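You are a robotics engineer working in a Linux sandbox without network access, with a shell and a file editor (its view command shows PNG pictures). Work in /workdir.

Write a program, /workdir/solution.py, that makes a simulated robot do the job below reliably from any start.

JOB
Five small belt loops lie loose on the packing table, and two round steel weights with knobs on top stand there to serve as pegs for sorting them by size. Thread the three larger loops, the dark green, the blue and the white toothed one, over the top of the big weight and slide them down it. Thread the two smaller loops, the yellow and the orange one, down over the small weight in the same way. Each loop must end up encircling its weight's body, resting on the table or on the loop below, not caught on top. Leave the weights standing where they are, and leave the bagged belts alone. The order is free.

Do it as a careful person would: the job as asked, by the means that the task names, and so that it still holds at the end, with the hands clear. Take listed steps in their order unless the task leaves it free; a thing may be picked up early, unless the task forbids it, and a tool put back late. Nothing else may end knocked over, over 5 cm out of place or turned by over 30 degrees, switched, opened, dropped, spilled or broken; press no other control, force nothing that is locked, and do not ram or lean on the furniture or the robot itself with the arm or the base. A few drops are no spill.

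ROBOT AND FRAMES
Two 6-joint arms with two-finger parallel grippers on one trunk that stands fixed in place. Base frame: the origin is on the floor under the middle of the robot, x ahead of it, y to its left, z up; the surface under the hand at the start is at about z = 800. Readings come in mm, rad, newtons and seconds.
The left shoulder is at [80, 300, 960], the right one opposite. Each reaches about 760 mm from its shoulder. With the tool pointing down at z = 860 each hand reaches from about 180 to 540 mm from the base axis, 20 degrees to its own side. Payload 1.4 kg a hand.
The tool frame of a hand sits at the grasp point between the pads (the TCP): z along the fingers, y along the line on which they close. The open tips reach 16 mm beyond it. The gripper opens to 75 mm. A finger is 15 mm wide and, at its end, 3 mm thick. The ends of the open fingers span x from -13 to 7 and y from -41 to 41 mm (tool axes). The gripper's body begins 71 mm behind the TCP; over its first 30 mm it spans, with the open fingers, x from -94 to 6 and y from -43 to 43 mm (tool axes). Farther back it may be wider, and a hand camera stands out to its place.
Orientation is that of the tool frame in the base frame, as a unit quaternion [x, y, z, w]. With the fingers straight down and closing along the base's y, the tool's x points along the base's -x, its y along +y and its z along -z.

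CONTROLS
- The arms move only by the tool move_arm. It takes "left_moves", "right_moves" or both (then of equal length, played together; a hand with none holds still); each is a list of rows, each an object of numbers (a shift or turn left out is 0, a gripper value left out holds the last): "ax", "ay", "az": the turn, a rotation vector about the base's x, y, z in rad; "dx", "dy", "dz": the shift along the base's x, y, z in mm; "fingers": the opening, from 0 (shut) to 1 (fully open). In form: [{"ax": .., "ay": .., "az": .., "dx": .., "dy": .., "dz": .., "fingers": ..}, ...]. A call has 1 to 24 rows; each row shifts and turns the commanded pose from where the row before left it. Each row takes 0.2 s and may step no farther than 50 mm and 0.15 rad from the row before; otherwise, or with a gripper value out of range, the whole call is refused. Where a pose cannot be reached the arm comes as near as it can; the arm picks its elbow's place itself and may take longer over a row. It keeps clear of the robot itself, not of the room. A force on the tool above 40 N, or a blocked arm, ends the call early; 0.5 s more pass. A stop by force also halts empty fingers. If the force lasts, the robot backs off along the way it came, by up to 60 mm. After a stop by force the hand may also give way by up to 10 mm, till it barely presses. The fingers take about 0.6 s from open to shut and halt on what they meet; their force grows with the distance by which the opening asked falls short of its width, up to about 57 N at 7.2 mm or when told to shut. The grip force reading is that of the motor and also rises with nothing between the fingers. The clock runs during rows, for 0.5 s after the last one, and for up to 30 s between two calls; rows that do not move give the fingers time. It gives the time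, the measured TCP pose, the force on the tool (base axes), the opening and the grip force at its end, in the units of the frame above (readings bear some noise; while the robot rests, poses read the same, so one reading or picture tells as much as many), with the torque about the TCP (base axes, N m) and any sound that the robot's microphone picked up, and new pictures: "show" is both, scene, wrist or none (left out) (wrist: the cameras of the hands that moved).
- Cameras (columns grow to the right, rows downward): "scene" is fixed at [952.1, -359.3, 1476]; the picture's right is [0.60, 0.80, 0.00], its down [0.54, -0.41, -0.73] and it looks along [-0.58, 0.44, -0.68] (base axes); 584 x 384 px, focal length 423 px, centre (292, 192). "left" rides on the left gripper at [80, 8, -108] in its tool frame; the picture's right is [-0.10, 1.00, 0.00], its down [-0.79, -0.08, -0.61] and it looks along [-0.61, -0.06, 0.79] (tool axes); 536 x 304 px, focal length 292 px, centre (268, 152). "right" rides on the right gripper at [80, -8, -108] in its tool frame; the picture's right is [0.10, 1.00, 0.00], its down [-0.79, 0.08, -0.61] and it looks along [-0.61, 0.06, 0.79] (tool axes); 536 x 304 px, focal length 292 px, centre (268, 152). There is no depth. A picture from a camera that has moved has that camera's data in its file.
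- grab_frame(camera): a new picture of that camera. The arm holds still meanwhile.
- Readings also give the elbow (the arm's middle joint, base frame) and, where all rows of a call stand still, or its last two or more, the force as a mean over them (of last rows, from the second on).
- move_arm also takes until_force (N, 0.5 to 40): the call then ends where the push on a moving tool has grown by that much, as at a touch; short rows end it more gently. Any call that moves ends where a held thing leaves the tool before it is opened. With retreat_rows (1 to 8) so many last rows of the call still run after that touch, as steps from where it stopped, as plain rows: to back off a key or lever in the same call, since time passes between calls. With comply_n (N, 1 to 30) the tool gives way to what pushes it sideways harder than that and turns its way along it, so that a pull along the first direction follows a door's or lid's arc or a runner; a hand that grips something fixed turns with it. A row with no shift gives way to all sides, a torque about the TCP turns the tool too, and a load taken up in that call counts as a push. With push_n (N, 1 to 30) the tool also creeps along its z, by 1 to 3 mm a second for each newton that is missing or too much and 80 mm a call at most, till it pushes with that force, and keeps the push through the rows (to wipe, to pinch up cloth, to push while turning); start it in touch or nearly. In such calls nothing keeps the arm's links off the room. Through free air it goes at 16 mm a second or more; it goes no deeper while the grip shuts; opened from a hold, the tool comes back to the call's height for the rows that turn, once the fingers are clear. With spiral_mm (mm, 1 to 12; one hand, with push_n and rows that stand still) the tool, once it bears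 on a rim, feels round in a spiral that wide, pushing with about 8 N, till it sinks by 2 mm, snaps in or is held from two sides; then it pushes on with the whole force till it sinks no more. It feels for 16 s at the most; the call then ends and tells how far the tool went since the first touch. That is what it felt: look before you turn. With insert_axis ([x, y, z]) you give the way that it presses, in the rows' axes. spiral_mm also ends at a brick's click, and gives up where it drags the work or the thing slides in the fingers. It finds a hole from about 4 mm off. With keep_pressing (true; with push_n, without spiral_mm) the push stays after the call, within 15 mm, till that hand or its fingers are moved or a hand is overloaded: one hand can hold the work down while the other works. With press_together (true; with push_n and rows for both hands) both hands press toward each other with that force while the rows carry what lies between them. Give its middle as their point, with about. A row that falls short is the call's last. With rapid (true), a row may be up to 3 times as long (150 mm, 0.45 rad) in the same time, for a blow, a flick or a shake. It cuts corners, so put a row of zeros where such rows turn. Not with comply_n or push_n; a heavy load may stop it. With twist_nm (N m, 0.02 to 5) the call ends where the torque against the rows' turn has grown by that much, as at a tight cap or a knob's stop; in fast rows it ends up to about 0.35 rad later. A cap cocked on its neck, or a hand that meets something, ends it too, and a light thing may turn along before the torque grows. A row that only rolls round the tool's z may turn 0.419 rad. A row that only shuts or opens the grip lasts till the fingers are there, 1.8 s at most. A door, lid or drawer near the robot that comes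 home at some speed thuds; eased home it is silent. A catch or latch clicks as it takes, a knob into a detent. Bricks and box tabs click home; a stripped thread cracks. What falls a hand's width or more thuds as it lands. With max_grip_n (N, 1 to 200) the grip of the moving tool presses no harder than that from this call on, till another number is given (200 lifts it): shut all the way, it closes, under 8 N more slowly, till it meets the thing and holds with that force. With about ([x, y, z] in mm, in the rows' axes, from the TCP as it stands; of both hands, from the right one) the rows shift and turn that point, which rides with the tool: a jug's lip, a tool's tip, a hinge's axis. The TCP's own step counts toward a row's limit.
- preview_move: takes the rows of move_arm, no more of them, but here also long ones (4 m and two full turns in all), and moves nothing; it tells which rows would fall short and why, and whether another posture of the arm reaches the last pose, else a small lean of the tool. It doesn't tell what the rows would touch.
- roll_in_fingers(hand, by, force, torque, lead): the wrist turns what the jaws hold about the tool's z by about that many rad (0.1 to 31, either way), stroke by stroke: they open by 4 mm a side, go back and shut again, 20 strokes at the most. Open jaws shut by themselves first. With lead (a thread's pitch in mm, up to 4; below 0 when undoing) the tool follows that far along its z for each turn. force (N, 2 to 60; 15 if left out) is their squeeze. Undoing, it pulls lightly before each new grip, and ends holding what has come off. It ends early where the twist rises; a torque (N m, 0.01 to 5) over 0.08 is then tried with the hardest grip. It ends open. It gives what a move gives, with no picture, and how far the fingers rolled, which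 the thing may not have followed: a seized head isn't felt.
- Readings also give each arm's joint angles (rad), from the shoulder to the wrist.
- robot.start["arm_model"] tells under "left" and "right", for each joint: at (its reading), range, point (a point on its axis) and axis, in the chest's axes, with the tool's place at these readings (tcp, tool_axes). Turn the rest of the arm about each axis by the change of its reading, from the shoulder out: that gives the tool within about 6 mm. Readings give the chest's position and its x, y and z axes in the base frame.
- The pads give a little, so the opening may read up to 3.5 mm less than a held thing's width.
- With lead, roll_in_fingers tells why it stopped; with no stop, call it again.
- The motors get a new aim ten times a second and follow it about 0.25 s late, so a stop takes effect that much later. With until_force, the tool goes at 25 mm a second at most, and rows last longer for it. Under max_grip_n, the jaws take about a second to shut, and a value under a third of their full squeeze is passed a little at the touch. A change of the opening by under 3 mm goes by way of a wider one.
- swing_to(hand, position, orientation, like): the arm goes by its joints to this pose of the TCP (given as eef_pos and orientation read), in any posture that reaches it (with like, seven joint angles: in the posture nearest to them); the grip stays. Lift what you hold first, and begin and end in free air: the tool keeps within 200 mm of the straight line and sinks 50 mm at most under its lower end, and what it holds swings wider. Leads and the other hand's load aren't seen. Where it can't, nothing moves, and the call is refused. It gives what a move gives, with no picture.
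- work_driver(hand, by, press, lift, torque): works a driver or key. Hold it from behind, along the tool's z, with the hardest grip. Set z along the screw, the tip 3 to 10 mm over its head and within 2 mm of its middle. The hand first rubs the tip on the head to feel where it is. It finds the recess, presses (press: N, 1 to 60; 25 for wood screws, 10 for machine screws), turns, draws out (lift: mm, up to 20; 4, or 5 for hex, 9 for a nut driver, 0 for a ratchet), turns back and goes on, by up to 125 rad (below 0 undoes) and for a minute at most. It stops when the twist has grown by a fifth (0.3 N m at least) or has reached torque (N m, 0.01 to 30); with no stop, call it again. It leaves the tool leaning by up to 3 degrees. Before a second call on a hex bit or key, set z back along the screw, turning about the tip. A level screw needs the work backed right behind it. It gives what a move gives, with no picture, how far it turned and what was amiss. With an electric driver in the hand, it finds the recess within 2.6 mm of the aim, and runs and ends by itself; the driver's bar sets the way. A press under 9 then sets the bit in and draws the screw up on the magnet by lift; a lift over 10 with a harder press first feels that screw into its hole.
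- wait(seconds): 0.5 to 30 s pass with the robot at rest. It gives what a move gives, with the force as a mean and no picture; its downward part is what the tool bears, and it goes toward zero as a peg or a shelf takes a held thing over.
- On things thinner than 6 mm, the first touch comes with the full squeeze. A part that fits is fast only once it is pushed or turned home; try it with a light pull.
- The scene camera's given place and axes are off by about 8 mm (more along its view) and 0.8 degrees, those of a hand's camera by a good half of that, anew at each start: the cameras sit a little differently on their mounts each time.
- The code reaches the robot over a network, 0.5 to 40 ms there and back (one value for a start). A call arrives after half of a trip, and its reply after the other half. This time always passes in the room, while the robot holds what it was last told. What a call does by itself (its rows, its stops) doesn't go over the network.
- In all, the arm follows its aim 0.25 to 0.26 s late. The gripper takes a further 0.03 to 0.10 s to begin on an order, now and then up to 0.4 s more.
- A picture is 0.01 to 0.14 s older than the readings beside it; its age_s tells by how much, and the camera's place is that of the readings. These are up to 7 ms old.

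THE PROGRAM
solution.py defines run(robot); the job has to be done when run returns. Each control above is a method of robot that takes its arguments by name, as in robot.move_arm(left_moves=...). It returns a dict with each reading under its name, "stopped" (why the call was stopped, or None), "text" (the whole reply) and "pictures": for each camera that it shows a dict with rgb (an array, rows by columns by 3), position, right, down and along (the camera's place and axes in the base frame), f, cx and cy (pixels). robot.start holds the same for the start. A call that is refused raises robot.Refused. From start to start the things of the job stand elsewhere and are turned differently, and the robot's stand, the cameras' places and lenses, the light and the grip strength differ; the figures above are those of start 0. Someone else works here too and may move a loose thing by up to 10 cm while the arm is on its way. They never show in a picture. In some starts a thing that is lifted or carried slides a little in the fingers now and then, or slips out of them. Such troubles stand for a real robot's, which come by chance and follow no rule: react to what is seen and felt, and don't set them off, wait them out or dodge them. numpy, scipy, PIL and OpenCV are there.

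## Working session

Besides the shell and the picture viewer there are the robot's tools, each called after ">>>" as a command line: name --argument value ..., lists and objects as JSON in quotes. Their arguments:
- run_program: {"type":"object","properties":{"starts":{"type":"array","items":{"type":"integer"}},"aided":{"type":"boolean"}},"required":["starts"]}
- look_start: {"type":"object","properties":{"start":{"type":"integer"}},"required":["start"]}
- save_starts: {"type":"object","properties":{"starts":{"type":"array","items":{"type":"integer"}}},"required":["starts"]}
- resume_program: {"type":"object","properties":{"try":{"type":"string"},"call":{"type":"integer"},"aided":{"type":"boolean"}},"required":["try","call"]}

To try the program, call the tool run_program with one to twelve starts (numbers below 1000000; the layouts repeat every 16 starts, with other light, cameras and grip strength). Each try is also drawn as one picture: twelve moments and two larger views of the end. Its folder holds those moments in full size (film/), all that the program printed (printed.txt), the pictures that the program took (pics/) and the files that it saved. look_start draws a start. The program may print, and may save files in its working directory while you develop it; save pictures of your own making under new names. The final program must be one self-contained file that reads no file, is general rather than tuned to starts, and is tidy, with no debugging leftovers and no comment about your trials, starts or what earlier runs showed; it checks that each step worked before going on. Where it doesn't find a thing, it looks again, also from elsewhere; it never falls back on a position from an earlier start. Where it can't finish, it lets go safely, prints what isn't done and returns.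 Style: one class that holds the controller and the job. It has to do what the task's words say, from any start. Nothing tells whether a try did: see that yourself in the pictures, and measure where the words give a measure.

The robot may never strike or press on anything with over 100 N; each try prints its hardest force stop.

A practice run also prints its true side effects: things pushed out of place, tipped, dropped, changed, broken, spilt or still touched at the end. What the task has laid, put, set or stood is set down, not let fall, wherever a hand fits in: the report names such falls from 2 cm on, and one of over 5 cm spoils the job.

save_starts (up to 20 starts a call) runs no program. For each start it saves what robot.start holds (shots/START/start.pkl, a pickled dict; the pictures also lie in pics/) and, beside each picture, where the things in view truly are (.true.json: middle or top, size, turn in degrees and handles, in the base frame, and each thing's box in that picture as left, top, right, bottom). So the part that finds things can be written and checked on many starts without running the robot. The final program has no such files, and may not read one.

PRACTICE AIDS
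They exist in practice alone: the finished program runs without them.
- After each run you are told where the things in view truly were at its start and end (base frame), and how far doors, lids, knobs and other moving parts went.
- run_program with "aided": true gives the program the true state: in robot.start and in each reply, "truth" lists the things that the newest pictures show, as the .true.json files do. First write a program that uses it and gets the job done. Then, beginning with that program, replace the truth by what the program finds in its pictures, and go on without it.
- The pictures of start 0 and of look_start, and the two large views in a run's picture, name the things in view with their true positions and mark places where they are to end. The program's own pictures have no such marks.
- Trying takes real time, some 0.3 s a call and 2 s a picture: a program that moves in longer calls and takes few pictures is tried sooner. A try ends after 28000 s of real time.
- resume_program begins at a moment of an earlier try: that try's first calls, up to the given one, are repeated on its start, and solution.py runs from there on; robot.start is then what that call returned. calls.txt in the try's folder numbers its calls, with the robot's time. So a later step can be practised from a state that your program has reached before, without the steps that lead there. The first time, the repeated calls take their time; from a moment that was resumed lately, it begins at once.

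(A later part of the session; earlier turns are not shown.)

View /workdir/runs/058_start535/film.png

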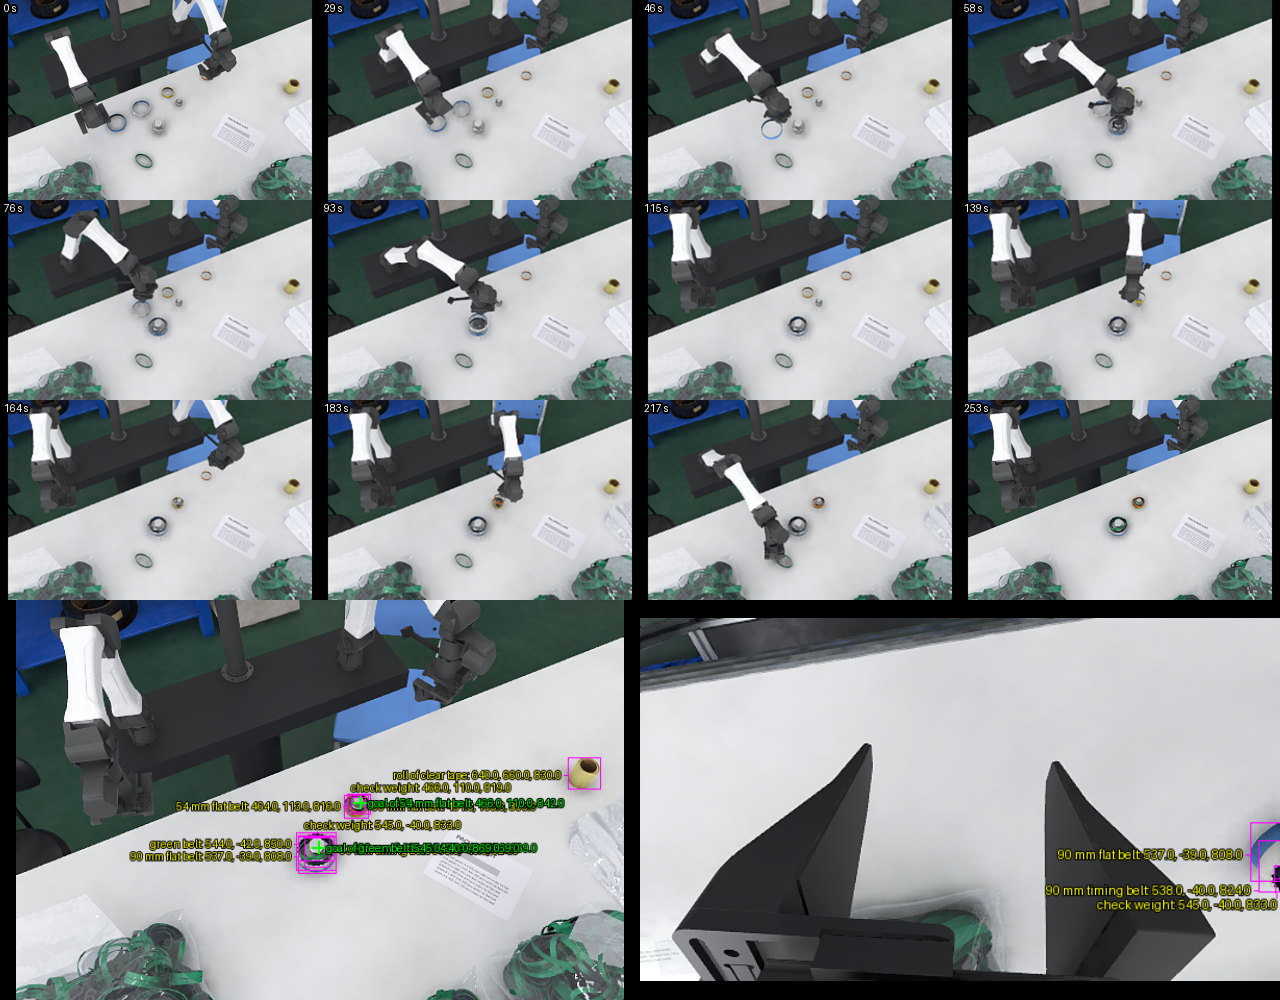

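```bash
cd /workdir; cmp solution.py runs/058_start535/solution.py && echo same; grep -n "^class \|^def run\|^import\|^from" solution.py; grep -n -i "open(\|pickle\|truth\|debug\|start [0-9]\|trial" solution.py; cat runs/058_start5*/printed.txt | sort | uniq -c
```

```text
same
7:import cv2
8:import numpy as np
9:from numpy.linalg import inv, norm
10:from scipy.spatial.transform import Rotation
128:class Setback(Exception):
132:class LoopSorter:
1188:def run(robot):
     12 Done: the blue loop lies round the body of the big weight.
     12 Done: the orange loop lies round the body of the small weight.
     12 Done: the white loop lies round the body of the big weight.
     12 Done: the yellow loop lies round the body of the small weight.
     12 Not done in full: the green loop lies round the neck of the big weight, on its shoulder. Its hole is narrower than the body.
      1 Setback: the green loop is not under the hand.
      1 Setback: the orange loop is not under the hand.
```

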